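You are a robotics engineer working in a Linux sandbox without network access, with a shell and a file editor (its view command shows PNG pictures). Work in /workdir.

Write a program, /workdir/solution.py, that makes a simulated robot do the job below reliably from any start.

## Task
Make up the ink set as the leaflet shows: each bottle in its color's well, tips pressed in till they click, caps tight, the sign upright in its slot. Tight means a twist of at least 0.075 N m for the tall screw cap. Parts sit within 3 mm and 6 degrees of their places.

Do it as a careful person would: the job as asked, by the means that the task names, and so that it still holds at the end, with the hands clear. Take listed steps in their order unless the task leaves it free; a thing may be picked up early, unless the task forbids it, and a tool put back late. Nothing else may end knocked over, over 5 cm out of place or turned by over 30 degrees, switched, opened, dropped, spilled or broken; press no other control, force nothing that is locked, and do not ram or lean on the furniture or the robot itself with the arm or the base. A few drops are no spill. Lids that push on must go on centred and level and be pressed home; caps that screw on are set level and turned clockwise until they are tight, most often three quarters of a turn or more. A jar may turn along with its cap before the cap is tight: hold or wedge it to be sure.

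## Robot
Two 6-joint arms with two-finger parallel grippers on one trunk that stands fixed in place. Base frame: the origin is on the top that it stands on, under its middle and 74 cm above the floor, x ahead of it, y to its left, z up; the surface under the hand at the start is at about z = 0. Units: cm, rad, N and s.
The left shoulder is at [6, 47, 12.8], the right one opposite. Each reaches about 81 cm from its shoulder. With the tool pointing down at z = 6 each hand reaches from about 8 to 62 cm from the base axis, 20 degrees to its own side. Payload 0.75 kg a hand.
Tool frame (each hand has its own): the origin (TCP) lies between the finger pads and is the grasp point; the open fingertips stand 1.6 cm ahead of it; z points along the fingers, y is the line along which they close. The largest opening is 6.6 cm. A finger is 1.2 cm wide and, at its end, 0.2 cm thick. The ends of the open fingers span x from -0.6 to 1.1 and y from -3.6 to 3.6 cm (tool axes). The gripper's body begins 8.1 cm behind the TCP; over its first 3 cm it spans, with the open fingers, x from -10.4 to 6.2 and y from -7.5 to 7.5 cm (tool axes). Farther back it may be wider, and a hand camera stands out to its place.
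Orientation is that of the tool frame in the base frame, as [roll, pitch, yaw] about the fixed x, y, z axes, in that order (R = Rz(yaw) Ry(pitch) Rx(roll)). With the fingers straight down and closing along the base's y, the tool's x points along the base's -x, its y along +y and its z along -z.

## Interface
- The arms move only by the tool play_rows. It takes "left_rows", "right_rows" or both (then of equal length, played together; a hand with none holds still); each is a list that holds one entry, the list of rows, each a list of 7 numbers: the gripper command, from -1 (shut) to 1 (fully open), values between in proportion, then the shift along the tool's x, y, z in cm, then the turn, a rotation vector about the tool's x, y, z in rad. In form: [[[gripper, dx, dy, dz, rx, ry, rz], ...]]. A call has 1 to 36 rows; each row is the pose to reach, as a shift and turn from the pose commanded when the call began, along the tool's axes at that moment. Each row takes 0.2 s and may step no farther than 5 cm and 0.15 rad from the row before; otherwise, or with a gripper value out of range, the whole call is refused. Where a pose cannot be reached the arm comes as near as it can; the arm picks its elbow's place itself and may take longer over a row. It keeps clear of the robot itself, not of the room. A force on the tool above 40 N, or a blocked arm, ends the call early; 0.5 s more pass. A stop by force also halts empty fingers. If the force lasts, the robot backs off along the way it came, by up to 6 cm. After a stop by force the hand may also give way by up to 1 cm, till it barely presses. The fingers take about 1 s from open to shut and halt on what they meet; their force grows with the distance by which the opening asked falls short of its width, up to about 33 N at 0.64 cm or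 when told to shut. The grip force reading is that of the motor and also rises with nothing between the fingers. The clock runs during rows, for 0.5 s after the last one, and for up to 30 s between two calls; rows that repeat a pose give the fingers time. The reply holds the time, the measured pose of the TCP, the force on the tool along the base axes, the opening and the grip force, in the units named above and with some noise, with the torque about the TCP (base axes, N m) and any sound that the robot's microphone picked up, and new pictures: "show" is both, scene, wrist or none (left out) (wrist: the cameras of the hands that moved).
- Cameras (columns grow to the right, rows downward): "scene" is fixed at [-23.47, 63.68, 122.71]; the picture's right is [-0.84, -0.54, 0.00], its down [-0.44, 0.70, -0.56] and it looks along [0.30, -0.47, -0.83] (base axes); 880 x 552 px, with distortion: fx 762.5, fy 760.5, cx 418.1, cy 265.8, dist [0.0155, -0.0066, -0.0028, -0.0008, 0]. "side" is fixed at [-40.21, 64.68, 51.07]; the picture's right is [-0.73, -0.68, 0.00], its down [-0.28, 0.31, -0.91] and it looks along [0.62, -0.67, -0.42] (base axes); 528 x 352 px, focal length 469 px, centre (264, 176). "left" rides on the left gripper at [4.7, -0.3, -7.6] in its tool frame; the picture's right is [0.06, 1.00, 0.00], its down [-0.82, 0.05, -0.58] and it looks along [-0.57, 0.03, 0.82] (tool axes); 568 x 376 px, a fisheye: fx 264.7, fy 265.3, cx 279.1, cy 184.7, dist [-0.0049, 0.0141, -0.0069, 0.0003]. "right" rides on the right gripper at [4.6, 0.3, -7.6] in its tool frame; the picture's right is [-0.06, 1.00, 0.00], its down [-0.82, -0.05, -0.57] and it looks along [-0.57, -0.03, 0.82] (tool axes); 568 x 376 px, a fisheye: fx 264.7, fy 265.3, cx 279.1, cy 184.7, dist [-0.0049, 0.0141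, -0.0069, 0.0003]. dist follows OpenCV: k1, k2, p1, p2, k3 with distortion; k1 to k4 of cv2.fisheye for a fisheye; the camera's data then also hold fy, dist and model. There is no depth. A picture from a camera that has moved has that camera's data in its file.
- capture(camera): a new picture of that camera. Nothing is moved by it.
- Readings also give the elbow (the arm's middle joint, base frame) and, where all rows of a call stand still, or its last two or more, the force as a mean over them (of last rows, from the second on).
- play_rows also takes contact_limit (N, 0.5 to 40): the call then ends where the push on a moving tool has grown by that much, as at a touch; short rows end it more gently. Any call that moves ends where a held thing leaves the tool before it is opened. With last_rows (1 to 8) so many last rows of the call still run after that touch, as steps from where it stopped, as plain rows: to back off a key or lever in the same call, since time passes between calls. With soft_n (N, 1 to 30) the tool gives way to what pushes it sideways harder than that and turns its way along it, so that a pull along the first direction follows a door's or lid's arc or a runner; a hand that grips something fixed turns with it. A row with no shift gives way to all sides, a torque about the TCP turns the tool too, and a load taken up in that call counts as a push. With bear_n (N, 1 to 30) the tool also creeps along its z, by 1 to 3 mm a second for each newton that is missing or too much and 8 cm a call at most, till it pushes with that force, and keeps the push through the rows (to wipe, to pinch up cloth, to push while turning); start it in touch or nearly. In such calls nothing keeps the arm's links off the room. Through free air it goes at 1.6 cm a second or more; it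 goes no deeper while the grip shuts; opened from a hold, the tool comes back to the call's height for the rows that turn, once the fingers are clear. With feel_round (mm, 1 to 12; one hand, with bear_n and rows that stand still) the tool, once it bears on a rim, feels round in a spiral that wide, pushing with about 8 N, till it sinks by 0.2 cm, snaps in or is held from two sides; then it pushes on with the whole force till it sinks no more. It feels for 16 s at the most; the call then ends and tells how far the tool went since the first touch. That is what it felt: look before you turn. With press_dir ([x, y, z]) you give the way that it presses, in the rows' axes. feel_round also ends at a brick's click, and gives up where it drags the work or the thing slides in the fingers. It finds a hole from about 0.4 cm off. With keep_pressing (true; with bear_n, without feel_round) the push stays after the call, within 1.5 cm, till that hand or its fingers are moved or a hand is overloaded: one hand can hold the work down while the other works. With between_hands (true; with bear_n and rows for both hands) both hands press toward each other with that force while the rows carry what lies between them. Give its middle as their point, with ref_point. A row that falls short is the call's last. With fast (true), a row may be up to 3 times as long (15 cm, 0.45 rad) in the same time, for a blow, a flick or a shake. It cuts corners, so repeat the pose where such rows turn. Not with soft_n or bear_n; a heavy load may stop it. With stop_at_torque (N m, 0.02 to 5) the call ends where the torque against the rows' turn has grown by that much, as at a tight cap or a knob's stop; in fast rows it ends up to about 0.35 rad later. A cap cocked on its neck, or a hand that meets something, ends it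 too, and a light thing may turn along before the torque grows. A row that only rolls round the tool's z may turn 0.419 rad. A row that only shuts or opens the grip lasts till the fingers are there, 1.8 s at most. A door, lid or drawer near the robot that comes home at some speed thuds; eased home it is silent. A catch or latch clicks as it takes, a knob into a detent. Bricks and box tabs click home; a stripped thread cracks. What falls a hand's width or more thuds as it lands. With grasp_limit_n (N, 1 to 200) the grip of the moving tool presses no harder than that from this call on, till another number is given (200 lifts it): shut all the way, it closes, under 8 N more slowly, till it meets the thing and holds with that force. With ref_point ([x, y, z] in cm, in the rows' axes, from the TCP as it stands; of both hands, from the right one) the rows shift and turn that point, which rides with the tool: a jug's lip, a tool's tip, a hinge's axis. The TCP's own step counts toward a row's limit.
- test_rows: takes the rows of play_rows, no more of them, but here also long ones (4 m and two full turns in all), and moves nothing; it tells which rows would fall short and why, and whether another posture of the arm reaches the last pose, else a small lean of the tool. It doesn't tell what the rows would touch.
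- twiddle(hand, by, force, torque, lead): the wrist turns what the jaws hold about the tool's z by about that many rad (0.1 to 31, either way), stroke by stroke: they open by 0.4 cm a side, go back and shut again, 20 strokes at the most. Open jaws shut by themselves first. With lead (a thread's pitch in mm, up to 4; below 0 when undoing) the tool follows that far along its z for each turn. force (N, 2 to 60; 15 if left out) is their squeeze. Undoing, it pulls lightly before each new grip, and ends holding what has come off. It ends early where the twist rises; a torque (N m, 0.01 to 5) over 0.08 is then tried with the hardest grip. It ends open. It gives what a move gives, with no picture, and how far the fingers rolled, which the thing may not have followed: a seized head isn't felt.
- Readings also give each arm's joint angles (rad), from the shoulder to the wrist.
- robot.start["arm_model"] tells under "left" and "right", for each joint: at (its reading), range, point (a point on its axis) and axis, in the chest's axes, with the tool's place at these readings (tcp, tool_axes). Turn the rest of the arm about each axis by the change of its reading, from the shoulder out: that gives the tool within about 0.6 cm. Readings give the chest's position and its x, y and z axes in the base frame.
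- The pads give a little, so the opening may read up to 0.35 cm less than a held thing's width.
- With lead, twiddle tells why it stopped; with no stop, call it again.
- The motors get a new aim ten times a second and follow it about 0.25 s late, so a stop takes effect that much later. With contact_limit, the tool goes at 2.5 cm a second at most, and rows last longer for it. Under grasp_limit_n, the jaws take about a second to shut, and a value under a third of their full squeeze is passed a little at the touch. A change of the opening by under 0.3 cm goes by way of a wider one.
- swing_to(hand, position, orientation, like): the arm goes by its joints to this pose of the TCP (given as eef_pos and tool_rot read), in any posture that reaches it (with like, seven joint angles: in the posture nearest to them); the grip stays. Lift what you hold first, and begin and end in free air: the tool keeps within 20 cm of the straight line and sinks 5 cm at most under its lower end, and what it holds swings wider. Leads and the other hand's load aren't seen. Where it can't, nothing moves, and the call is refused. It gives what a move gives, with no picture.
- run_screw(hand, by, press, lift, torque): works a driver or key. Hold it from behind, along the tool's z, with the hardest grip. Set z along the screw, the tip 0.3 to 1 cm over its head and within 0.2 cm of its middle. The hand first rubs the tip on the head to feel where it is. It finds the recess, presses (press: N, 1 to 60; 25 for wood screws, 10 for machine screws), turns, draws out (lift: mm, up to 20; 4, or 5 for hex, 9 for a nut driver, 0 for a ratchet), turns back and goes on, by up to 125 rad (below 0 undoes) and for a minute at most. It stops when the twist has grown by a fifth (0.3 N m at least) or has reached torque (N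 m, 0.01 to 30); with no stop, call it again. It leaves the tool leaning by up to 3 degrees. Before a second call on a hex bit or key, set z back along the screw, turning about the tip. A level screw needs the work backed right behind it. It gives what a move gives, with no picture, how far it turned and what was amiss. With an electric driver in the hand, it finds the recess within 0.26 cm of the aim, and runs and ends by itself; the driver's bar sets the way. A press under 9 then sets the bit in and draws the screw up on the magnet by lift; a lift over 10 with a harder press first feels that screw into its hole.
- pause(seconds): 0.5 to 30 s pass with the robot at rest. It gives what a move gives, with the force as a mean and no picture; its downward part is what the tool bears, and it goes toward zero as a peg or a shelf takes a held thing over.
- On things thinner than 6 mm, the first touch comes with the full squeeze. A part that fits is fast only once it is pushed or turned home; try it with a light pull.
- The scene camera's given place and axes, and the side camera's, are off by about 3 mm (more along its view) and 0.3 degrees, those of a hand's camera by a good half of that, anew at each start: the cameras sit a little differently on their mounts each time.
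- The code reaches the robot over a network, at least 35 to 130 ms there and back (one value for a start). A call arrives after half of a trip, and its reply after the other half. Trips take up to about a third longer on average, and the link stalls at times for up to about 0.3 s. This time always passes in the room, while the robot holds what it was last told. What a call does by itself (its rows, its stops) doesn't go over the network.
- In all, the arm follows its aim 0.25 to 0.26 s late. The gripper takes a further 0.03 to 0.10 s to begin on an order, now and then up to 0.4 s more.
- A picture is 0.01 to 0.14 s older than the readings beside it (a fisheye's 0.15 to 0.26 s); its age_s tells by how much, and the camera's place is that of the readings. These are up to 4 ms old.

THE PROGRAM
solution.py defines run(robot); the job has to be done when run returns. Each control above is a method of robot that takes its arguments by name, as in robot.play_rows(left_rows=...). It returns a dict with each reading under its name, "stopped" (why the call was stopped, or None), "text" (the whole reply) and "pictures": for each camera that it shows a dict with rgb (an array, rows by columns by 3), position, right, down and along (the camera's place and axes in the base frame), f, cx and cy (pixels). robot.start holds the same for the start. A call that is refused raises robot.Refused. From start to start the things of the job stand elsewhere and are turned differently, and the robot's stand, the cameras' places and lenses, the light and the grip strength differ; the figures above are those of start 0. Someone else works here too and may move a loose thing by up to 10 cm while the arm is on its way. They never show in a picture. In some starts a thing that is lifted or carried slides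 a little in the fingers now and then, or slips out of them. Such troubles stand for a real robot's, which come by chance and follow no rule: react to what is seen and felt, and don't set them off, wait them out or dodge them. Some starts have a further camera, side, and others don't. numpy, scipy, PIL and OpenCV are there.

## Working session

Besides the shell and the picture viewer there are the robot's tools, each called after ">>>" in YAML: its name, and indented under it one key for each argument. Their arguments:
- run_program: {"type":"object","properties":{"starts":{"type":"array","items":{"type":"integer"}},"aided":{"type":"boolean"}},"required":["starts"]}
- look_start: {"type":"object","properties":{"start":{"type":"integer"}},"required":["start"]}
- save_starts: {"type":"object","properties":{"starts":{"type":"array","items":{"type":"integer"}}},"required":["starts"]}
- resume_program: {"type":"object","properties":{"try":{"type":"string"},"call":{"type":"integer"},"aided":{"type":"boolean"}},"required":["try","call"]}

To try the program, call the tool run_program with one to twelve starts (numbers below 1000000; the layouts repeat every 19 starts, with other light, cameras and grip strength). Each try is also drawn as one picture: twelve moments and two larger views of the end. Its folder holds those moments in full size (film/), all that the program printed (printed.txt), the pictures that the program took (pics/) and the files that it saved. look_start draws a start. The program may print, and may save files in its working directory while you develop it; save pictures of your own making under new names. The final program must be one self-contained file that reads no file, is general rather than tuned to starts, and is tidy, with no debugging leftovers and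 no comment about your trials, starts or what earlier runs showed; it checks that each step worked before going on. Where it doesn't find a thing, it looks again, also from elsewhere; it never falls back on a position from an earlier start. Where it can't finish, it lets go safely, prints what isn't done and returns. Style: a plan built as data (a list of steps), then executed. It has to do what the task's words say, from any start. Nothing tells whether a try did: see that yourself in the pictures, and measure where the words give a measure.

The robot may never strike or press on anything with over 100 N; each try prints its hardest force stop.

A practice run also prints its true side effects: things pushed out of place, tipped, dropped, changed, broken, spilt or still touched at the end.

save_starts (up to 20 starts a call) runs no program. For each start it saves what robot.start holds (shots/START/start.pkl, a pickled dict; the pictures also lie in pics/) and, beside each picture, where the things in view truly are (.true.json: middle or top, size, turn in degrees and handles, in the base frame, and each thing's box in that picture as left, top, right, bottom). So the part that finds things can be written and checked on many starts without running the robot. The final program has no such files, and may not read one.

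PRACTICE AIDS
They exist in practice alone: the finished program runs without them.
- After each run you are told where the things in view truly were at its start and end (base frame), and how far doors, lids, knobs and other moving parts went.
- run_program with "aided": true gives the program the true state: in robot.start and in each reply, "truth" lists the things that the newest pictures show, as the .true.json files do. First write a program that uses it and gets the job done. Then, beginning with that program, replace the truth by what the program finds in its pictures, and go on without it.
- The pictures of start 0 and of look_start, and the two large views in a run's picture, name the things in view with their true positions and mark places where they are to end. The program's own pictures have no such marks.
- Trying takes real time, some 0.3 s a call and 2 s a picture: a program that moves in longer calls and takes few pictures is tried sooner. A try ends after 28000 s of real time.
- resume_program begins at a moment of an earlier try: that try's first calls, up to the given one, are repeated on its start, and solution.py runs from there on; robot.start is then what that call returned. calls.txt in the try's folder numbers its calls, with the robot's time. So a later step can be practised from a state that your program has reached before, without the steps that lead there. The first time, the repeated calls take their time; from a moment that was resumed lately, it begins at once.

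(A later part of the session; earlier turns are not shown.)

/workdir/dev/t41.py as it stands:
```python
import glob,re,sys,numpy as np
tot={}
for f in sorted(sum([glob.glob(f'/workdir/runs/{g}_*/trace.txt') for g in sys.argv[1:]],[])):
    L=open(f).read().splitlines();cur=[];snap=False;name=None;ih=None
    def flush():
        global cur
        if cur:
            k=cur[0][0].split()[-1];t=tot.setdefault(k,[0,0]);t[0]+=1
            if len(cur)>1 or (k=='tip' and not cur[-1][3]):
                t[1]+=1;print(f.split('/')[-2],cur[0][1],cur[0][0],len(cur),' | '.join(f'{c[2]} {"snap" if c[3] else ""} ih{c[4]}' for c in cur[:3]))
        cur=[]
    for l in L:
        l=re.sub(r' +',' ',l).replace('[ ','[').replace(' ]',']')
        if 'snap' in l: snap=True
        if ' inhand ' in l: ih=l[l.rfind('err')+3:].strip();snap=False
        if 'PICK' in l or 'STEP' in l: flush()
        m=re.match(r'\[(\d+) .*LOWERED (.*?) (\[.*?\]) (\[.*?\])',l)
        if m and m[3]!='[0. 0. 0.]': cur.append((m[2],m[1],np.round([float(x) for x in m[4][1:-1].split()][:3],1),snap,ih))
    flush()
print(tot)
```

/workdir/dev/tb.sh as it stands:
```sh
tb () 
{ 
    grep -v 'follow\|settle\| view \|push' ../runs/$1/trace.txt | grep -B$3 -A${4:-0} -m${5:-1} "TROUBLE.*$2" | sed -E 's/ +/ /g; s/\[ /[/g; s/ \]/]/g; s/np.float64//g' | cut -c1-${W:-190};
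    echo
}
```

>>> run_program:
  starts: [135,143,144,145,127,128,129,130,131,133]
  aided: true

```text
start 135: the program ran to its end; ended at 1553 s after 888 calls; force stops 0; side effects: none; picture: runs/044_start135/film.png
truly, at the start (base frame, cm): square red bottle middle [30.8, 22.0, 4.3], turned 106.0 degrees; square orange bottle middle [5.9, 26.2, 3.1], turned -32.0 degrees; square yellow bottle middle [19.4, 39.2, 3.1], turned 119.0 degrees; square green bottle middle [12.9, 31.6, 4.3], turned -64.0 degrees; square blue bottle middle [27.4, 36.1, 4.3], turned 91.0 degrees; square purple bottle middle [31.4, 40.7, 3.1], turned -156.0 degrees; rainbow sign middle [38.7, 5.0, 7.5], turned -90.0 degrees; dropper tip middle [36.4, -7.5, 2.8], turned 88.0 degrees; tall screw cap middle [19.5, -29.8, 1.2], turned -2.0 degrees; dropper tip middle [35.6, -28.2, 1.6], turned -105.0 degrees; tall screw cap middle [45.5, -19.6, 1.2], turned 80.0 degrees; dropper tip middle [4.0, -25.7, 0.8], turned 91.0 degrees; tall screw cap middle [35.1, -14.8, 3.3], turned -41.0 degrees; dropper tip middle [10.2, 5.6, 2.8], turned -17.0 degrees; tall screw cap middle [5.3, -18.8, 2.1], turned -75.0 degrees; dropper tip middle [13.1, -5.2, 2.8], turned -145.0 degrees
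truly, at the end (base frame, cm): square red bottle middle [21.0, 12.0, 6.3], turned 88.0 degrees; square orange bottle middle [21.0, 5.0, 6.3], turned -2.0 degrees; square yellow bottle middle [21.0, -2.0, 6.3], turned -1.0 degrees; square green bottle middle [27.8, 12.0, 6.3], turned -92.0 degrees; square blue bottle middle [27.8, 5.0, 6.3], turned -2.0 degrees; square purple bottle middle [27.7, -2.0, 6.3], turned 180.0 degrees; rainbow sign middle [32.2, 4.9, 9.5], turned -90.0 degrees; dropper tip middle [27.8, 5.0, 10.3], turned 109.0 degrees; tall screw cap middle [27.7, -2.0, 10.3], turned 113.0 degrees; tall screw cap middle [21.0, 5.0, 10.3], turned -97.0 degrees; tall screw cap middle [27.8, 12.0, 10.3], turned -66.0 degrees; dropper tip middle [27.8, 12.0, 10.3], turned 45.0 degrees; tall screw cap middle [27.8, 5.0, 10.3], turned -78.0 degrees; dropper tip middle [21.0, 12.0, 10.3], turned 168.0 degrees; tall screw cap middle [21.0, -2.0, 10.3], turned -98.0 degrees; dropper tip middle [21.0, 5.0, 10.3], turned -20.0 degrees
real 2197 cpu 160 calls 888

start 143: the program ran to its end; ended at 1830 s after 922 calls; force stops 0; side effects: none; picture: runs/044_start143/film.png
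truly, at the start (base frame, cm): square red bottle middle [43.7, 40.8, 3.1], turned -115.0 degrees; square orange bottle middle [21.0, -9.6, 4.3], turned -93.0 degrees; square yellow bottle middle [33.1, 29.4, 4.3], turned 32.0 degrees; square green bottle middle [34.2, 34.6, 4.3], turned -85.0 degrees; square blue bottle middle [20.1, 19.6, 4.3], turned 117.0 degrees; square purple bottle middle [14.8, 30.1, 4.3], turned 135.0 degrees; rainbow sign middle [43.7, 5.0, 7.5], turned -90.0 degrees; dropper tip middle [8.6, 12.8, 1.6], turned 29.0 degrees; tall screw cap middle [47.9, -29.5, 1.2], turned -157.0 degrees; dropper tip middle [14.3, 7.6, 2.8], turned 51.0 degrees; tall screw cap middle [26.6, -14.3, 3.3], turned 103.0 degrees; dropper tip middle [15.2, 1.4, 2.8], turned -9.0 degrees; tall screw cap middle [50.5, -22.8, 1.2], turned -94.0 degrees; dropper tip middle [21.7, -31.3, 1.6], turned 72.0 degrees; tall screw cap middle [39.5, -23.1, 3.3], turned 86.0 degrees; dropper tip middle [45.9, -15.0, 2.8], turned 82.0 degrees
truly, at the end (base frame, cm): square red bottle middle [26.0, 12.0, 6.3], turned 178.0 degrees; square orange bottle middle [25.9, 5.0, 6.3], turned -91.0 degrees; square yellow bottle middle [26.0, -2.0, 6.3], turned -2.0 degrees; square green bottle middle [32.8, 12.0, 6.3], turned -92.0 degrees; square blue bottle middle [32.8, 5.0, 6.3], turned 89.0 degrees; square purple bottle middle [32.8, -2.0, 6.3], turned -91.0 degrees; rainbow sign middle [37.0, 5.0, 9.5], turned -90.0 degrees; dropper tip middle [32.8, 12.0, 10.3], turned 71.0 degrees; tall screw cap middle [26.0, -2.0, 10.3], turned -143.0 degrees; dropper tip middle [26.0, 12.0, 10.3], turned 71.0 degrees; tall screw cap middle [26.0, 12.0, 10.3], turned 170.0 degrees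; dropper tip middle [32.8, 5.0, 10.3], turned 11.0 degrees; tall screw cap middle [25.9, 5.0, 10.3], turned 20.0 degrees; dropper tip middle [26.0, -2.0, 10.3], turned 94.0 degrees; tall screw cap middle [32.8, -2.0, 10.3], turned 106.0 degrees; dropper tip middle [26.0, 5.0, 10.3], turned 102.0 degrees
real 2572 cpu 258 calls 922

start 144: the program ran to its end; ended at 1541 s after 803 calls; force stops 0; side effects: none; picture: runs/044_start144/film.png
truly, at the start (base frame, cm): square red bottle middle [2.1, 21.5, 1.4], turned -108.0 degrees; square orange bottle middle [21.1, 36.4, 4.3], turned -81.0 degrees; square yellow bottle middle [12.2, 30.4, 4.3], turned 164.0 degrees; square green bottle middle [40.2, 39.8, 3.1], turned -64.0 degrees; square blue bottle middle [39.1, 18.6, 4.3], turned 144.0 degrees; square purple bottle middle [41.5, 31.6, 4.3], turned 94.0 degrees; rainbow sign middle [38.7, 5.0, 7.5], turned -90.0 degrees; dropper tip middle [7.2, -29.1, 1.6], turned 152.0 degrees; tall screw cap middle [35.3, -16.7, 3.3], turned 57.0 degrees; dropper tip middle [14.9, 12.6, 2.8], turned 1.0 degrees; tall screw cap middle [27.2, -32.5, 2.1], turned 149.0 degrees; dropper tip middle [39.9, -17.7, 2.8], turned 55.0 degrees; tall screw cap middle [6.4, -24.7, 2.1], turned -57.0 degrees; dropper tip middle [34.0, -29.3, 1.6], turned 144.0 degrees; tall screw cap middle [10.5, -18.0, 3.3], turned -118.0 degrees; dropper tip middle [40.4, -10.0, 2.8], turned -135.0 degrees
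truly, at the end (base frame, cm): square red bottle middle [20.6, 12.2, 6.3], turned 89.0 degrees; square orange bottle middle [20.8, 5.2, 6.3], turned -91.0 degrees; square yellow bottle middle [20.9, -1.8, 6.3], turned 179.0 degrees; square green bottle middle [27.5, 12.3, 6.3], turned 180.0 degrees; square blue bottle middle [27.6, 5.3, 6.3], turned 179.0 degrees; square purple bottle middle [27.7, -1.7, 6.3], turned -1.0 degrees; rainbow sign middle [32.0, 5.4, 9.5], turned -89.0 degrees; tall screw cap middle [27.5, 12.3, 10.3], turned 125.0 degrees; dropper tip middle [27.5, 12.3, 10.3], turned -68.0 degrees; tall screw cap middle [20.9, -1.8, 10.3], turned 171.0 degrees; dropper tip middle [27.6, 5.3, 10.3], turned 145.0 degrees; tall screw cap middle [27.6, 5.3, 10.3], turned 78.0 degrees; dropper tip middle [20.9, -1.8, 10.3], turned -171.0 degrees; tall screw cap middle [20.6, 12.2, 10.3], turned -75.0 degrees; dropper tip middle [20.6, 12.2, 10.3], turned -91.0 degrees; tall screw cap middle [20.8, 5.2, 10.3], turned -19.0 degrees
real 2197 cpu 215 calls 803

start 145: the program ran to its end; ended at 1386 s after 810 calls; force stops 0; side effects: none; picture: runs/044_start145/film.png
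truly, at the start (base frame, cm): square red bottle middle [25.2, 19.1, 4.3], turned -110.0 degrees; square orange bottle middle [22.6, -4.5, 4.3], turned -105.0 degrees; square yellow bottle middle [15.4, 27.1, 3.1], turned -106.0 degrees; square green bottle middle [39.8, 33.2, 4.3], turned 11.0 degrees; square blue bottle middle [32.1, 20.9, 4.3], turned -43.0 degrees; square purple bottle middle [48.5, 40.9, 3.1], turned -138.0 degrees; rainbow sign middle [48.7, 5.0, 7.5], turned -90.0 degrees; dropper tip middle [36.7, -29.0, 1.6], turned -45.0 degrees; tall screw cap middle [16.2, -26.6, 2.1], turned -33.0 degrees; dropper tip middle [32.8, -15.7, 2.8], turned 33.0 degrees; tall screw cap middle [50.0, -20.8, 3.3], turned -98.0 degrees; dropper tip middle [24.6, -29.7, 1.6], turned 46.0 degrees; tall screw cap middle [20.9, -25.3, 3.3], turned -99.0 degrees; dropper tip middle [37.9, -17.7, 2.8], turned 96.0 degrees; tall screw cap middle [31.0, -29.7, 2.1], turned -138.0 degrees; dropper tip middle [23.8, 4.3, 2.8], turned -5.0 degrees
truly, at the end (base frame, cm): square red bottle middle [31.0, 12.0, 6.3], turned 178.0 degrees; square orange bottle middle [31.0, 5.0, 6.3], turned -91.0 degrees; square yellow bottle middle [31.0, -2.0, 6.3], turned -91.0 degrees; square green bottle middle [37.8, 12.0, 6.3], turned -92.0 degrees; square blue bottle middle [37.8, 5.0, 6.3], turned -92.0 degrees; square purple bottle middle [37.8, -2.0, 6.3], turned 180.0 degrees; rainbow sign middle [42.2, 5.0, 9.5], turned -90.0 degrees; tall screw cap middle [37.8, -2.0, 10.3], turned 101.0 degrees; dropper tip middle [37.8, 5.0, 10.3], turned 98.0 degrees; tall screw cap middle [37.8, 5.0, 10.3], turned -34.0 degrees; tall screw cap middle [31.0, 5.0, 10.3], turned -35.0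 degrees; dropper tip middle [31.0, 5.0, 10.3], turned 139.0 degrees; tall screw cap middle [31.0, -2.0, 10.3], turned -115.0 degrees; dropper tip middle [37.8, 12.0, 10.3], turned -28.0 degrees; tall screw cap middle [37.8, 12.0, 10.3], turned 38.0 degrees; tall screw cap middle [31.0, 12.0, 10.3], turned -86.0 degrees
real 2107 cpu 146 calls 810

start 127: the program ran to its end; ended at 1521 s after 858 calls; force stops 0; side effects: none; picture: runs/044_start127/film.png
truly, at the start (base frame, cm): square red bottle middle [30.9, 38.6, 3.1], turned 164.0 degrees; square orange bottle middle [38.8, 19.0, 4.3], turned -93.0 degrees; square yellow bottle middle [31.5, 29.9, 4.3], turned -139.0 degrees; square green bottle middle [10.4, 25.0, 4.3], turned -113.0 degrees; square blue bottle middle [4.4, 29.9, 1.4], turned -175.0 degrees; square purple bottle middle [19.0, 22.3, 4.3], turned 134.0 degrees; rainbow sign middle [38.7, 5.0, 7.5], turned -90.0 degrees; dropper tip middle [10.3, 17.2, 2.8], turned 155.0 degrees; tall screw cap middle [16.3, -11.5, 3.3], turned -19.0 degrees; dropper tip middle [40.2, -22.5, 2.8], turned -102.0 degrees; tall screw cap middle [39.4, 14.4, 3.3], turned -49.0 degrees; dropper tip middle [34.5, -17.8, 2.8], turned -77.0 degrees; tall screw cap middle [4.5, -17.7, 1.2], turned -90.0 degrees; dropper tip middle [8.4, 10.9, 2.8], turned 21.0 degrees; tall screw cap middle [36.0, -32.2, 2.1], turned -102.0 degrees; dropper tip middle [35.7, -13.4, 2.8], turned 64.0 degrees
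truly, at the end (base frame, cm): square red bottle middle [21.0, 12.0, 6.3], turned 89.0 degrees; square orange bottle middle [21.0, 5.0, 6.3], turned 89.0 degrees; square yellow bottle middle [21.0, -2.0, 6.3], turned 178.0 degrees; square green bottle middle [27.8, 12.0, 6.3], turned -91.0 degrees; square blue bottle middle [27.8, 5.0, 6.3], turned -2.0 degrees; square purple bottle middle [27.8, -2.0, 6.3], turned 89.0 degrees; rainbow sign middle [32.0, 5.0, 9.5], turned -90.0 degrees; tall screw cap middle [27.8, 5.0, 10.3], turned 24.0 degrees; tall screw cap middle [27.8, 12.0, 10.3], turned -69.0 degrees; tall screw cap middle [21.0, 5.0, 10.3], turned 170.0 degrees; tall screw cap middle [21.0, -2.0, 10.3], turned -59.0 degrees; tall screw cap middle [21.0, 12.0, 10.3], turned -135.0 degrees; tall screw cap middle [27.8, -2.0, 10.3], turned 10.0 degrees
blue bottle in its well: the blue bottle is not as it was
real 2266 cpu 162 calls 858

start 128: the program ran to its end; ended at 1490 s after 847 calls; force stops 0; side effects: none; picture: runs/044_start128/film.png
truly, at the start (base frame, cm): square red bottle middle [13.5, 23.8, 4.3], turned -17.0 degrees; square orange bottle middle [8.3, 13.2, 4.3], turned -29.0 degrees; square yellow bottle middle [34.7, 28.3, 4.3], turned 108.0 degrees; square green bottle middle [24.8, 40.1, 1.4], turned -38.0 degrees; square blue bottle middle [18.0, 36.0, 4.3], turned -82.0 degrees; square purple bottle middle [8.9, 7.1, 4.3], turned -14.0 degrees; rainbow sign middle [38.7, 5.0, 7.5], turned -90.0 degrees; dropper tip middle [14.5, 14.7, 2.8], turned 152.0 degrees; tall screw cap middle [25.0, -24.7, 3.3], turned 127.0 degrees; dropper tip middle [28.0, -32.4, 1.6], turned -57.0 degrees; tall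 screw cap middle [44.1, -18.9, 2.1], turned -174.0 degrees; dropper tip middle [13.2, -6.3, 2.8], turned 43.0 degrees; tall screw cap middle [32.1, -10.0, 3.3], turned 68.0 degrees; dropper tip middle [38.3, 12.0, 2.8], turned -123.0 degrees; tall screw cap middle [21.8, -29.1, 2.1], turned -178.0 degrees; dropper tip middle [38.4, -3.0, 2.8], turned -101.0 degrees
truly, at the end (base frame, cm): square red bottle middle [20.8, 12.2, 6.3], turned 0.0 degrees; square orange bottle middle [20.9, 5.2, 6.3], turned -2.0 degrees; square yellow bottle middle [20.9, -1.8, 6.3], turned 89.0 degrees; square green bottle middle [27.6, 12.2, 6.3], turned 178.0 degrees; square blue bottle middle [27.7, 5.2, 6.3], turned 178.0 degrees; square purple bottle middle [27.7, -1.8, 6.3], turned -1.0 degrees; rainbow sign middle [31.9, 5.2, 9.5], turned -90.0 degrees; tall screw cap middle [27.7, 5.2, 10.3], turned 173.0 degrees; dropper tip middle [20.9, -1.8, 10.3], turned 9.0 degrees; tall screw cap middle [20.8, 12.2, 10.3], turned -174.0 degrees; dropper tip middle [20.9, 5.1, 10.3], turned 88.0 degrees; tall screw cap middle [27.6, 12.2, 10.3], turned 111.0 degrees; tall screw cap middle [27.7, -1.8, 10.3], turned -155.0 degrees; dropper tip middle [27.7, 5.2, 10.3], turned -79.0 degrees; tall screw cap middle [20.9, -1.8, 10.3], turned -77.0 degrees; dropper tip middle [27.7, -1.8, 10.3], turned -43.0 degrees
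blue cap tight: the cap is not as it was
real 2123 cpu 154 calls 847

start 129: the program ran to its end; ended at 1924 s after 1151 calls; force stops 0; side effects: none; picture: runs/044_start129/film.png
truly, at the start (base frame, cm): square red bottle middle [43.6, 35.6, 3.1], turned 146.0 degrees; square orange bottle middle [34.2, 23.9, 4.3], turned -164.0 degrees; square yellow bottle middle [51.6, 30.1, 4.3], turned -139.0 degrees; square green bottle middle [48.2, 17.1, 4.3], turned 91.0 degrees; square blue bottle middle [48.5, 9.5, 4.3], turned 115.0 degrees; square purple bottle middle [19.8, 14.5, 4.3], turned -146.0 degrees; rainbow sign middle [48.7, 0.0, 7.5], turned -90.0 degrees; dropper tip middle [31.2, -28.6, 2.8], turned -114.0 degrees; tall screw cap middle [49.4, -19.1, 3.3], turned -155.0 degrees; dropper tip middle [44.8, -36.0, 1.6], turned 176.0 degrees; tall screw cap middle [34.2, -15.8, 3.3], turned 61.0 degrees; dropper tip middle [24.1, 1.2, 2.8], turned -143.0 degrees; tall screw cap middle [13.7, -25.3, 2.1], turned -129.0 degrees; dropper tip middle [36.0, -36.6, 1.6], turned 57.0 degrees; tall screw cap middle [18.7, -36.0, 2.1], turned 142.0 degrees; dropper tip middle [24.0, 9.4, 2.8], turned 164.0 degrees
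truly, at the end (base frame, cm): square red bottle middle [30.9, 7.1, 6.3], turned 89.0 degrees; square orange bottle middle [30.9, 0.1, 6.3], turned 179.0 degrees; square yellow bottle middle [31.0, -6.9, 6.3], turned 178.0 degrees; square green bottle middle [37.7, 7.1, 6.3], turned -1.0 degrees; square blue bottle middle [37.8, 0.1, 6.3], turned 89.0 degrees; square purple bottle middle [37.7, -6.9, 6.3], turned -91.0 degrees; rainbow sign middle [42.0, 0.1, 9.5], turned -90.0 degrees; dropper tip middle [30.9, 0.1, 10.3], turned -25.0 degrees; tall screw cap middle [37.8, 0.1, 10.3], turned -154.0 degrees; dropper tip middle [37.7, -6.9, 10.3], turned -139.0 degrees; tall screw cap middle [37.7, 7.1, 10.3], turned 36.0 degrees; dropper tip middle [30.9, 7.1, 10.3], turned 148.0 degrees; tall screw cap middle [30.9, 0.1, 10.3], turned 162.0 degrees; dropper tip middle [31.0, -6.9, 10.3], turned 101.0 degrees; tall screw cap middle [37.7, -6.9, 10.3], turned 163.0 degrees; dropper tip middle [37.7, 7.1, 10.3], turned 94.0 degrees
sign in its slot: the sign leans
sign in its slot: the sign leans
sign in its slot: the sign leans
sign in its slot: the sign leans
real 2575 cpu 174 calls 1151

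start 130: the program ran to its end; ended at 1478 s after 837 calls; force stops 0; side effects: none; picture: runs/044_start130/film.png
truly, at the start (base frame, cm): square red bottle middle [36.7, 20.2, 4.3], turned 28.0 degrees; square orange bottle middle [16.0, -1.7, 4.3], turned -37.0 degrees; square yellow bottle middle [26.3, 28.2, 4.3], turned 10.0 degrees; square green bottle middle [15.9, 13.7, 4.3], turned 50.0 degrees; square blue bottle middle [49.5, 30.6, 3.1], turned 104.0 degrees; square purple bottle middle [20.3, 40.6, 3.1], turned 103.0 degrees; rainbow sign middle [43.7, 5.0, 7.5], turned -90.0 degrees; dropper tip middle [31.2, -29.0, 1.6], turned 7.0 degrees; tall screw cap middle [10.6, -19.7, 2.1], turned -137.0 degrees; dropper tip middle [32.9, -9.5, 2.8], turned 167.0 degrees; tall screw cap middle [22.3, -29.8, 2.1], turned -97.0 degrees; dropper tip middle [24.7, -9.0, 2.8], turned -58.0 degrees; tall screw cap middle [29.7, -18.4, 3.3], turned -47.0 degrees; dropper tip middle [41.2, 5.8, 2.8], turned -115.0 degrees; tall screw cap middle [46.6, -25.1, 3.3], turned 16.0 degrees; dropper tip middle [40.5, -26.4, 2.8], turned -21.0 degrees
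truly, at the end (base frame, cm): square red bottle middle [26.0, 12.0, 6.3], turned -91.0 degrees; square orange bottle middle [26.0, 5.0, 6.3], turned -91.0 degrees; square yellow bottle middle [26.0, -2.0, 6.3], turned -92.0 degrees; square green bottle middle [32.8, 12.0, 6.3], turned -2.0 degrees; square blue bottle middle [32.8, 5.0, 6.3], turned -92.0 degrees; square purple bottle middle [32.8, -2.0, 6.3], turned 179.0 degrees; rainbow sign middle [37.2, 5.0, 9.5], turned -90.0 degrees; tall screw cap middle [32.8, 5.0, 10.3], turned -75.0 degrees; tall screw cap middle [32.8, -2.0, 10.3], turned -76.0 degrees; dropper tip middle [32.8, 12.0, 10.3], turned 98.0 degrees; tall screw cap middle [26.0, 12.0, 10.3], turned 21.0 degrees; dropper tip middle [32.8, 5.0, 10.3], turned -3.0 degrees; tall screw cap middle [26.0, 5.0, 10.3], turned 60.0 degrees; dropper tip middle [32.8, -2.0, 10.3], turned 22.0 degrees; tall screw cap middle [32.8, 12.0, 10.3], turned -73.0 degrees; dropper tip middle [26.0, 5.0, 10.3], turned -46.0 degrees
sign in its slot: the sign leans
real 2170 cpu 148 calls 837

start 131: the program ran to its end; ended at 1521 s after 869 calls; force stops 1, the hardest at 40 N; side effects: none; picture: runs/044_start131/film.png
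truly, at the start (base frame, cm): square red bottle middle [38.1, 29.2, 4.3], turned 149.0 degrees; square orange bottle middle [18.5, 27.7, 4.3], turned -153.0 degrees; square yellow bottle middle [35.7, 24.5, 4.3], turned 4.0 degrees; square green bottle middle [8.6, 16.6, 4.3], turned 129.0 degrees; square blue bottle middle [23.6, -8.4, 4.3], turned -91.0 degrees; square purple bottle middle [27.7, 41.5, 1.4], turned -176.0 degrees; rainbow sign middle [38.7, 5.0, 7.5], turned -90.0 degrees; dropper tip middle [12.7, -5.3, 2.8], turned -119.0 degrees; tall screw cap middle [23.7, 21.5, 3.3], turned -9.0 degrees; dropper tip middle [10.4, -13.2, 2.8], turned 37.0 degrees; tall screw cap middle [11.9, -19.3, 3.3], turned 10.0 degrees; dropper tip middle [6.7, -23.1, 1.6], turned -144.0 degrees; tall screw cap middle [38.0, -16.6, 3.3], turned 61.0 degrees; dropper tip middle [36.9, -7.7, 2.8], turned -55.0 degrees; tall screw cap middle [40.4, -26.4, 3.3], turned 6.0 degrees; dropper tip middle [6.3, -11.8, 1.6], turned -23.0 degrees
truly, at the end (base frame, cm): square red bottle middle [20.9, 12.0, 6.3], turned 179.0 degrees; square orange bottle middle [21.0, 5.0, 6.3], turned 179.0 degrees; square yellow bottle middle [20.9, -1.9, 6.3], turned -91.0 degrees; square green bottle middle [27.7, 12.1, 6.3], turned 88.0 degrees; square blue bottle middle [27.7, 5.0, 6.3], turned -92.0 degrees; square purple bottle middle [27.8, -1.9, 6.3], turned 88.0 degrees; rainbow sign middle [32.2, 5.0, 9.5], turned -90.0 degrees; tall screw cap middle [27.7, 12.1, 10.3], turned -79.0 degrees; tall screw cap middle [27.7, 5.0, 10.3], turned 8.0 degrees; dropper tip middle [27.8, -1.9, 10.3], turned 80.0 degrees; tall screw cap middle [20.9, 12.0, 10.3], turned 128.0 degrees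; tall screw cap middle [27.8, -1.9, 10.3], turned -22.0 degrees; tall screw cap middle [21.0, 5.0, 10.3], turned 36.0 degrees; dropper tip middle [20.9, -1.9, 10.3], turned 164.0 degrees; tall screw cap middle [20.9, -1.9, 10.3], turned 84.0 degrees
purple tip clicked in: the right arm was stopped on its way
purple cap tight: the cap is not as it was
real 2201 cpu 158 calls 869

start 133: the program ran to its end; ended at 1746 s after 938 calls; force stops 0; side effects: none; picture: runs/044_start133/film.png
truly, at the start (base frame, cm): square red bottle middle [6.7, 27.1, 1.4], turned -142.0 degrees; square orange bottle middle [32.2, 17.0, 4.3], turned 25.0 degrees; square yellow bottle middle [14.8, 12.3, 4.3], turned 62.0 degrees; square green bottle middle [41.6, 13.0, 4.3], turned -118.0 degrees; square blue bottle middle [32.1, 34.8, 3.1], turned 109.0 degrees; square purple bottle middle [18.7, 5.6, 4.3], turned -162.0 degrees; rainbow sign middle [43.7, 0.0, 7.5], turned -90.0 degrees; dropper tip middle [52.4, -30.7, 0.7], turned -84.0 degrees; tall screw cap middle [27.8, -35.3, 1.2], turned 179.0 degrees; dropper tip middle [38.4, -26.9, 2.8], turned 88.0 degrees; tall screw cap middle [15.2, 0.4, 3.3], turned 111.0 degrees; dropper tip middle [16.3, -13.9, 2.8], turned -81.0 degrees; tall screw cap middle [17.8, -35.1, 1.2], turned 11.0 degrees; dropper tip middle [13.7, 7.8, 2.8], turned 30.0 degrees; tall screw cap middle [43.8, -14.2, 3.3], turned -12.0 degrees; dropper tip middle [41.9, -34.3, 1.6], turned -55.0 degrees
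truly, at the end (base frame, cm): square red bottle middle [26.1, 7.1, 6.3], turned 179.0 degrees; square orange bottle middle [26.0, 0.0, 6.3], turned 0.0 degrees; square yellow bottle middle [26.0, -6.9, 6.3], turned 88.0 degrees; square green bottle middle [32.8, 7.0, 6.3], turned 178.0 degrees; square blue bottle middle [32.8, 0.0, 6.3], turned 179.0 degrees; square purple bottle middle [32.8, -7.0, 6.3], turned -92.0 degrees; rainbow sign middle [37.0, 0.0, 9.5], turned -90.0 degrees; tall screw cap middle [26.0, -6.9, 10.3], turned 69.0 degrees; tall screw cap middle [32.8, 7.0, 10.3], turned 132.0 degrees; dropper tip middle [32.8, 0.0, 10.3], turned -150.0 degrees; tall screw cap middle [32.8, -7.0, 10.3], turned -146.0 degrees; dropper tip middle [32.8, 7.0, 10.3], turned 51.0 degrees; tall screw cap middle [26.1, 7.1, 10.3], turned 8.0 degrees; tall screw cap middle [32.8, 0.0, 10.3], turned -11.0 degrees; dropper tip middle [26.1, 7.1, 10.3], turned 81.0 degrees; tall screw cap middle [26.0, 0.0, 10.3], turned 119.0 degrees
sign in its slot: the sign leans
real 2386 cpu 171 calls 938
```

```bash
cd /workdir/dev; python t41.py 044 | sed -E 's/ +/ /g' | cut -c1-150; source tb.sh; grep -B12 -A6 "TROUBLE.*stopped" ../runs/044_start131/trace.txt | sed -E 's/ +/ /g' | cut -c1-220; grep -h "RESULT\|confirm sign" ../runs/044_*/trace.txt | grep -B1 RESULT | grep -v '^--' | sed -E 's/ +/ /g; s/.*(err.*)/\1/' | paste - - 
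```

```text
044_start127 93 red bottle 2 [ 0.3 0.9 16.5] ih[0.1 0.5 0.7] tilt 2/2 | [-0.4 1. 0.9] ih[0.4 0.5 0.1] tilt 2/2
044_start127 195 orange bottle 3 [-0.3 0.3 7.2] ih[-0.3 -0.1 0.3] tilt 2/1 | [-0.3 1. 13.7] ih[0.1 0.3 0.6] tilt 1/1 | [ 0.3 -0.6 0.5] ih[0.3 -0. 0.4]
044_start127 278 yellow bottle 3 [-0.5 0.2 13.6] ih[0.3 0.2 0.4] tilt 1/1 | [-0. 0.8 13.3] ih[0.1 0.5 -0.1] tilt 1/0 | [-0.4 0.2 0.8] ih[0.3 0.4 0.4] 
044_start127 835 sign 2 [-0.6 0.7 11.1] ih[-0.6 -0.5 0.] tilt 2/2 | [-0.2 0.5 -0.4] ih[-0.6 -0.5 0.] tilt 2/2
044_start128 79 green bottle 2 [-1.5 1.4 13.9] ih[0.6 -0.1 -0.4] tilt 2/3 | [-0.2 1.6 -0.5] ih[-0.3 -0. -0.4] tilt 2/3
044_start128 145 blue bottle 2 [-1.1 0.4 9.7] ih[-0.2 0.4 1.] tilt 1/1 | [-1.6 0.5 1.3] ih[-0.7 -0.4 1.2] tilt 1/1
044_start128 183 orange bottle 3 [-0.5 1.6 14.9] ih[0.1 0.5 0.1] tilt 2/1 | [-0.5 0.9 13.4] ih[-0.1 -0.2 0.2] tilt 2/1 | [-0.4 1. 1. ] ih[-0. 0.1 0.6]
044_start128 469 cap 2 [-1.2 -1.2 5.8] ih[0.3 -0.3 0.2] tilt 2/2 | [-0.8 0.6 -0.2] ih[-0. -0. 0.3] tilt 2/2
044_start129 123 blue bottle 10 [-0.5 -0. 13.2] ih[0. 0.7 0.2] tilt 1/1 | [-0.9 0.1 13.3] ih[0.2 0.2 0.5] tilt 1/1 | [-0.9 1.4 15.4] ih[0.4 0.4 0.3] t
044_start129 314 yellow bottle 2 [-0. -0.3 10.7] ih[0.2 0.8 0.1] tilt 1/1 | [-0.3 0.1 0.7] ih[0.4 0.7 0.5] tilt 1/1
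044_start129 863 sign 2 [-0.7 0.8 10.3] ih? | [-0.3 1. -0. ] ih?
044_start129 922 sign 4 [ 0.6 -0.7 10.1] ih? | [-0.4 -1.5 10.1] ih? | [-1. -0.2 11.5] ih?
044_start129 1008 sign 3 [ 0.1 -1.5 10.5] ih? | [ 0.9 -1.2 9.8] ih? | [-0.7 -1.3 0.5] ih?
044_start129 1083 sign 2 [ 0.3 -1.1 10.1] ih? | [-0.4 -2. 2.5] ih?
044_start130 158 orange bottle 2 [ 0.1 1. 13. ] ih[0.5 0. -1.1] tilt 2/1 | [-0.1 0. 0.1] ih[0.2 -0.5 -0.3] tilt 2/1
044_start130 225 yellow bottle 2 [ 0.5 -0.6 13.7] ih[-0. 0.2 1.] tilt 2/1 | [-0.4 0.2 0.9] ih[0.4 0.1 0.8] tilt 2/1
044_start131 155 orange bottle 5 [ 0.4 0.4 13.3] ih[0.4 -0. 0.8] tilt 2/1 | [-0.4 1.4 13.8] ih[-0.2 -0.3 0.1] tilt 2/1 | [ 0.1 0.5 13.6] ih[0.8 0. 0.7
044_start131 221 purple bottle 2 [-0.7 1.3 13. ] ih[0.6 -0.4 0.3] tilt 1/2 | [-1.3 1.6 3.4] ih[0.4 -0.3 0.7] tilt 1/1
044_start131 259 yellow bottle 4 [0.3 0.6 8.4] ih[0.3 0. 0.5] tilt 1/1 | [-0.5 0.8 14.1] ih[0.1 -0.2 0.4] tilt 2/1 | [-0.2 1.1 13.6] ih[0.6 0.3 0.6] t
044_start133 127 red bottle 2 [-2.6 0.6 13.4] ih[-1.1 -0.3 -0.] tilt 2/2 | [-1.7 0.1 3.5] ih[-0.8 0.1 -0.7] tilt 2/2
044_start133 163 blue bottle 2 [-0.1 0.4 11.3] ih[-0.2 -0.2 -0.2] tilt 1/1 | [0.1 0.6 0. ] ih[-0.9 -0. -0.8] tilt 2/1
044_start133 235 purple bottle 2 [ 1.2 0.9 13.9] ih[-0.9 -0.7 -0.2] tilt 2/2 | [ 0.1 -0.8 0.4] ih[0. -0.7 -0.4] tilt 2/2
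044_start133 274 yellow bottle 2 [-0.2 1. 14.1] ih[-0. 0.5 0.8] tilt 1/1 | [-0.2 0.3 0.8] ih[0.6 0.5 0.5] tilt 1/1
044_start133 913 sign 2 [-0.2 -0.9 10.1] ih[-0.2 -0.6 -0.6] tilt 2/3 | [-0.1 -1. 0.7] ih[-0.2 -0.6 -0.6] tilt 2/3
044_start135 143 blue bottle 2 [-0.8 1.5 13.9] ih[0.6 -0. 1.1] tilt 1/2 | [-0.5 1. -0. ] ih[-0.1 0.1 -0.1] tilt 1/2
044_start135 186 orange bottle 6 [ 0. 0.3 13.6] ih[0.2 -0.6 0.4] tilt 2/2 | [ 0.5 0.4 13.7] ih[0.6 0.1 0.4] tilt 1/2 | [-0. 0.2 14.4] ih[-0. -0.4 0.7]
044_start135 268 purple bottle 3 [-1.1 0.3 11.5] ih[-0.4 -0.5 0.] tilt 1/1 | [-0.7 1.2 8.2] ih[-0.8 0.1 0.5] tilt 2/1 | [-0.4 0.1 0. ] ih[-0.8 -0.2 0.
044_start143 199 orange bottle 2 [-0.7 -0.2 13.1] ih[-0. 0.3 -0.3] tilt 2/2 | [-0.2 -0.1 -0.8] ih[-0.5 0.3 -1.5] tilt 1/2
044_start143 706 cap 3 [ 0.3 -0.7 6.1] ih[-1. -0.2 -0.2] tilt 1/2 | [-0.5 -0.5 6.6] ih[-1.2 -0.5 0.2] tilt 1/1 | [-0.4 -1.4 0.2] ih[-1. -0.6 0.7] tilt
044_start143 865 sign 4 [ 0.3 0.1 10.3] ih[1.5 1.3 -2.8] tilt 2/2 | [ 0.8 0.6 11. ] ih[1.5 1.3 -2.8] tilt 2/2 | [ 0.3 0.3 11. ] ih[1.5 1.3 -2.8] tilt 
044_start144 135 red bottle 2 [-1.2 0.6 13.7] ih[-0.4 -0.8 0.5] tilt 2/1 | [-4.4 1.4 0.6] ih[-0.8 -0. 0.6] tilt 2/1
044_start145 477 cap 2 [ 0.2 -0.1 5.8] ih? | [ 0.5 -0.3 0.3] ih?
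044_start145 544 cap 2 [ 0.6 -1.2 5.9] ih[-0.1 -0.5 -0.3] tilt 1/1 | [-0.3 -0.2 -0.8] ih[-0.4 0. 0.] tilt 1/1
{'bottle': [60, 22], 'tip': [60, 0], 'cap': [60, 4], 'sign': [16, 7]}
[416 712s] settle [-1.1 -2.17 -2.69 -0.86 0.12 0.05] 1.4
[417 713s] follow right 1 [-0. -8.6 -0.15 0. 0.02 -0.01] [0.04 0.94 2.1 ]
[417 713s] settle [-1.11 -2.2 -2.66 -0.86 0.12 0.05] 1.4
[418 714s] follow right 1 [ 0.01 -8.07 -0.34 0.81 0. -0.46] [-0.07 0.97 2.02]
[418 714s] settle [-0.98 -2.27 -2.57 -0.84 0.08 0.06] 1.4
[419 715s] follow right 1 [ 0.24 -4.24 -4.25 -0.82 6.04 0.76] [0.1 0.96 1.94]
[419 715s] settle [-1.04 -2.28 -2.48 -0.49 0.1 0.05] 1.5
[420 716s] follow right 1 [ 0.3 -7.65 -0.62 0.1 0.43 0.21] [-0.04 0.96 1.98]
[420 716s] settle [-0.96 -2.39 -2.49 -0.47 0.09 0.05] 1.5
[421 717s] follow right 1 [ 0.02 -7.97 -0.27 0.01 -0.02 0.01] [0.04 0.93 1.98]
[421 717s] settle [-0.96 -2.48 -2.49 -0.48 0.09 0.05] 1.6
[422 718s] ! play_rows {'stopped': 'stopped in row 2 (right hand): the force on the tool passed its limit at 40 N (the readings are from after the stop); the commanded pose is now the measured one'}
[422 718s] TROUBLE the right arm was stopped on its way 
[425 721s] follow right 4 [-0.49 -7.37 -3.72 -3.98 -3.17 3.98] [0.9 2.27 2.78]
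[425 721s] STEP purple tip clicked in cpu 127
[425 721s] PICK tip right tilt 0 cost 1.89 [-17.73 -28.15 1.59] U -> [ 3.38 -6.94 8.72] U
[425 721s] travel right 0 0 1.9 [ 1.55 -0.25 2.38 0.03 1.02 -1.62]
[426 727s] follow right 21 [-0.67 -3.66 -1.66 -0.31 -0.4 0.46] [0.22 0.87 1.29]
[427 728s] view right 26 0.81 [ 0.04 0. -0.01 -0.01 -0.06 -0.04] [ 0.06 -0.01 -0.01 -0.01 -0.06 -0.04]
err[ 0.2 -0.1 -0.7] tilt 0/0 	[857 1515s] RESULT left 0.27 [ 0.54 -0.08 -0.43]
err[-0.4 -0.2 -0.6] tilt 0/0 	[846 1484s] RESULT left 0.48 [ 0.87 -0.09 -0.32]
err[-0.3 -0.1 0.2] tilt 4/4 	[888 1417s] RESULT left -4.16 [-4.19 0.27 -0.49]
err[-0.7 0.5 -0.7] tilt 3/3 	[975 1576s] RESULT right -2.77 [-2.86 -0.44 -0.36]
err[0. 0.4 0.3] tilt 3/4 	[1050 1718s] RESULT right 3.32 [ 3.39 -0.11 -0.45]
err[-0.2 0.4 0.3] tilt 4/4 	[1107 1831s] RESULT right -4.11 [-4.3 -0.6 -0.41]
err[-0.9 -0.6 -0.5] tilt 0/0 	[1150 1920s] RESULT left -0.1 [-0.02 -0.69 -0.24]
err[ 0.4 -0.1 -0.8] tilt 3/3 	[788 1376s] RESULT left 3.06 [ 3.31 0.63 -0.51]
err[-0.5 0.7 -0.7] tilt 2/2 	[836 1472s] RESULT left 1.8 [ 2.14 0.53 -0.38]
err[-0.2 0.1 -0.6] tilt 2/2 	[868 1516s] RESULT left 2.1 [ 2.52 -0.12 -0.31]
err[-1.3 0.8 0.4] tilt 5/4 	[877 1616s] RESULT right -4.6 [-4.83 1.39 -0.35]
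err[-0.2 0.7 -0.6] tilt 0/0 	[937 1742s] RESULT right 0.18 [ 0.24 0.21 -0.31]
err[-0.4 0.2 -0.7] tilt 2/2 	[887 1548s] RESULT left 1.77 [ 2.1 -0.27 -0.36]
err[-0.6 0.9 -0.8] tilt 1/0 	[921 1825s] RESULT left 0.6 [ 0.67 0.8 -0.51]
err[-0.3 -1.3 -0.6] tilt 2/2 	[802 1536s] RESULT left 2.28 [ 2.6 -0.47 -0.3 ]
err[-0.6 -0.3 -0.7] tilt 2/2 	[809 1381s] RESULT left 1.86 [ 2.26 -0.86 -0.42]
```

```bash
cd /workdir/dev; W=170 ./tr 044_start131 405 416 XXX; W=170 ./tr 044_start131 427 436 'follow'; cat > t49.py <<'E'
import re,glob,numpy as np,collections
C=collections.Counter()
for f in sorted(glob.glob('/workdir/runs/04[14]_*/trace.txt')+glob.glob('/workdir/runs/036_*/trace.txt')):
    H=[]
    def flush(l):
        run=best=0
        for a,b in zip(H,H[1:]):
            d=min(.8*a,max(3,.45*a))
            run=run+1 if a>1 and a-b<.15*d else 0;best=max(best,run)
        if H: C[('push' if 'push' in l else 'grip'),best,H[-1]<1.05]+=1
        if best>2 and 'push' not in l and H[-1]>1.05 and 'closed cap' not in l: print(f[14:27],l[:40].strip(),H)
    for l in open(f):
        if 'settle' in l: H.append(-float(re.findall(r'\[(.*?)\]',l)[1].split()[2]))
        elif 'follow' not in l and '!' not in l:
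            if not('closed cap' in l and tw): flush(l)
            H=[];tw='TWISTED' in l
print(sorted(C.items()))
E
python t49.py
```

```text
[405 696s] ! play_rows {'heard': 'snap'}
[405 696s] push 0.75 N 11.5 [0.16 12.09 2.98 1.33 0.79 0.04] [-0.75 -1.23] [2.1, 4.9, 14.3] 1.32
[405 696s] LOWERED tip [-0.01 -0.04 0.] [-0.52 -1.11 -0.6 -0.47 0.29 0.18]
[408 700s] follow right 4 [0.27 2.17 -8.66 1.99 13.93 -2.19] [-0.83 -0.94 1.31]
[408 700s] STEP purple tip clicked in cpu 126
[408 700s] PICK tip right tilt 0 cost 1.86 [-17.7 -28.16 1.6] U -> [3.38 -6.94 8.72] U
[408 700s] travel right 0 0 1.9 [1.52 -0.26 2.38 0.04 1.01 1.09]
[409 704s] follow right 14 [-5.4 6.85 -5.81 2.31 -0.15 -10.31] [0.99 1.71 -0.15]
[410 705s] view right 28 0.76 [0.02 0.01 0.01 0.03 -0.03 -0.] [0.02 0.01 0.01 0.03 -0.04 -0.]
[410 705s] confirm tip 0.61 17 [0.36 0.35 -0.02 0. 0. -0.] err[0. 0.2 -0.1] tilt 0/0 
[411 707s] follow right 4 [0.74 3.01 -1.24 -2.74 0.1 3.15] [0.22 0.17 -0.45]
[412 708s] view right 0 0.0 [0. 0. 0. 0. 0. -0.] [0. 0. 0. 0. 0. 0.]
[412 708s] confirm tip 0.71 20 [-0.69 -0.23 -0.02 0. 0. 0.03] err[-0.7 -0.1 -0.1] tilt 0/0 
[412 708s] settle [-1.05 -2.49 -4.36 -1.06 0.16 0.06] 1.1
[413 709s] follow right 1 [0.14 -7.74 2.18 -0.47 -5.75 0.22] [0.09 1.05 1.4]
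[413 709s] settle [-1.08 -2.27 -2.77 -1. 0.18 0.05] 1.4
[414 710s] follow right 1 [0. -8.93 0.1 -6.35 -5.04 -0.01] [1. 1.83 2.13]
[414 710s] settle [-1.08 -2.26 -2.69 -1. 0.18 0.05] 1.4
[415 711s] follow right 1 [-1.26 -8.49 -0.37 -4.26 -4.17 -2.56] [1. 1.81 2.13]
[415 711s] settle [-1.06 -2.22 -2.67 -0.96 0.09 0.06] 1.4
[416 712s] follow right 1 [0.27 -8.03 -1. -6.96 -2.95 0.69] [1.02 1.77 2.15]
[416 712s] settle [-1.1 -2.17 -2.69 -0.86 0.12 0.05] 1.4
[427 728s] view right 26 0.81 [0.04 0. -0.01 -0.01 -0.06 -0.04] [0.06 -0.01 -0.01 -0.01 -0.06 -0.04]
[427 728s] confirm tip 0.49 17 [1.19 0.47 0.01 0. 0. -0.04] err[0.5 0.4 -0.1] tilt 0/0 
[429 730s] view right 15 0.58 [0.02 0. -0.01 -0.01 -0.02 -0.02] [0.02 -0. -0.01 -0.01 -0.02 -0.02]
[429 730s] confirm tip 0.62 20 [-0.17 -0.26 -0.09 0. 0. 0.04] err[0.3 0.2 -0.2] tilt 0/0 
[429 730s] settle [-0.69 -4.47 -7.3 -1.51 0.02 -0.27] 1.3
[430 731s] settle [0.26 1.36 -2.95 0.28 -0.22 0.] 2.8
[431 732s] settle [0.33 -2.14 -0.49 -0.43 -0.24 0.39] 1.9
[432 733s] settle [0.89 -0.83 0.05 -0.03 -0.23 0.43] 1.2
[433 734s] closed tip 1.34
[433 734s] slip [0.92 0.51 -0.35 0. 0.42 -0.26]
[434 736s] travel right 0 0 1.9 [1.11 0.52 1.04 0.04 1.57 0.29]
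[436 741s] view right 158 0.74 [0.01 0.01 0. 0. -0.03 0.03] [0.01 0. -0. 0. -0.03 0.03]
[436 741s] tray [0. -0.39] sum [-0.47 0.11] -0.08
[436 741s] travel left 0 0 1.9 [0.5 0.2 1.81 0.81 1.2 -1.86]
041_start114/ [360 593s] closed tip 1.36 [4.31, 3.24, 1.35, 1.12, 1.13, 1.11, 1.11, 1.13, 1.19, 1.21, 1.2, 1.11]
041_start117/ [404 663s] closed tip 1.36 [5.89, 1.94, 1.85, 1.85, 1.85, 1.83, 1.83, 1.83, 1.87, 1.87, 1.84, 1.8]
044_start131/ [422 718s] TROUBLE the right arm was sto [4.36, 2.77, 2.69, 2.67, 2.69, 2.66, 2.57, 2.48, 2.49, 2.49]
044_start133/ [446 792s] closed tip 1.36 [4.42, 1.42, 1.41, 1.44, 1.34, 1.39, 1.33, 1.33, 1.36, 1.31, 1.39, 1.53]
[(('grip', 0, True), 703), (('grip', 1, True), 42), (('grip', 2, True), 5), (('grip', 3, True), 5), (('grip', 8, False), 2), (('grip', 10, False), 2), (('push', 0, True), 705), (('push', 1, True), 96), (('push', 2, True), 8), (('push', 3, False), 1), (('push', 3, True), 9), (('push', 4, False), 1), (('push', 8, False), 1), (('push', 9, False), 3), (('push', 10, False), 3), (('push', 11, False), 2)]
```

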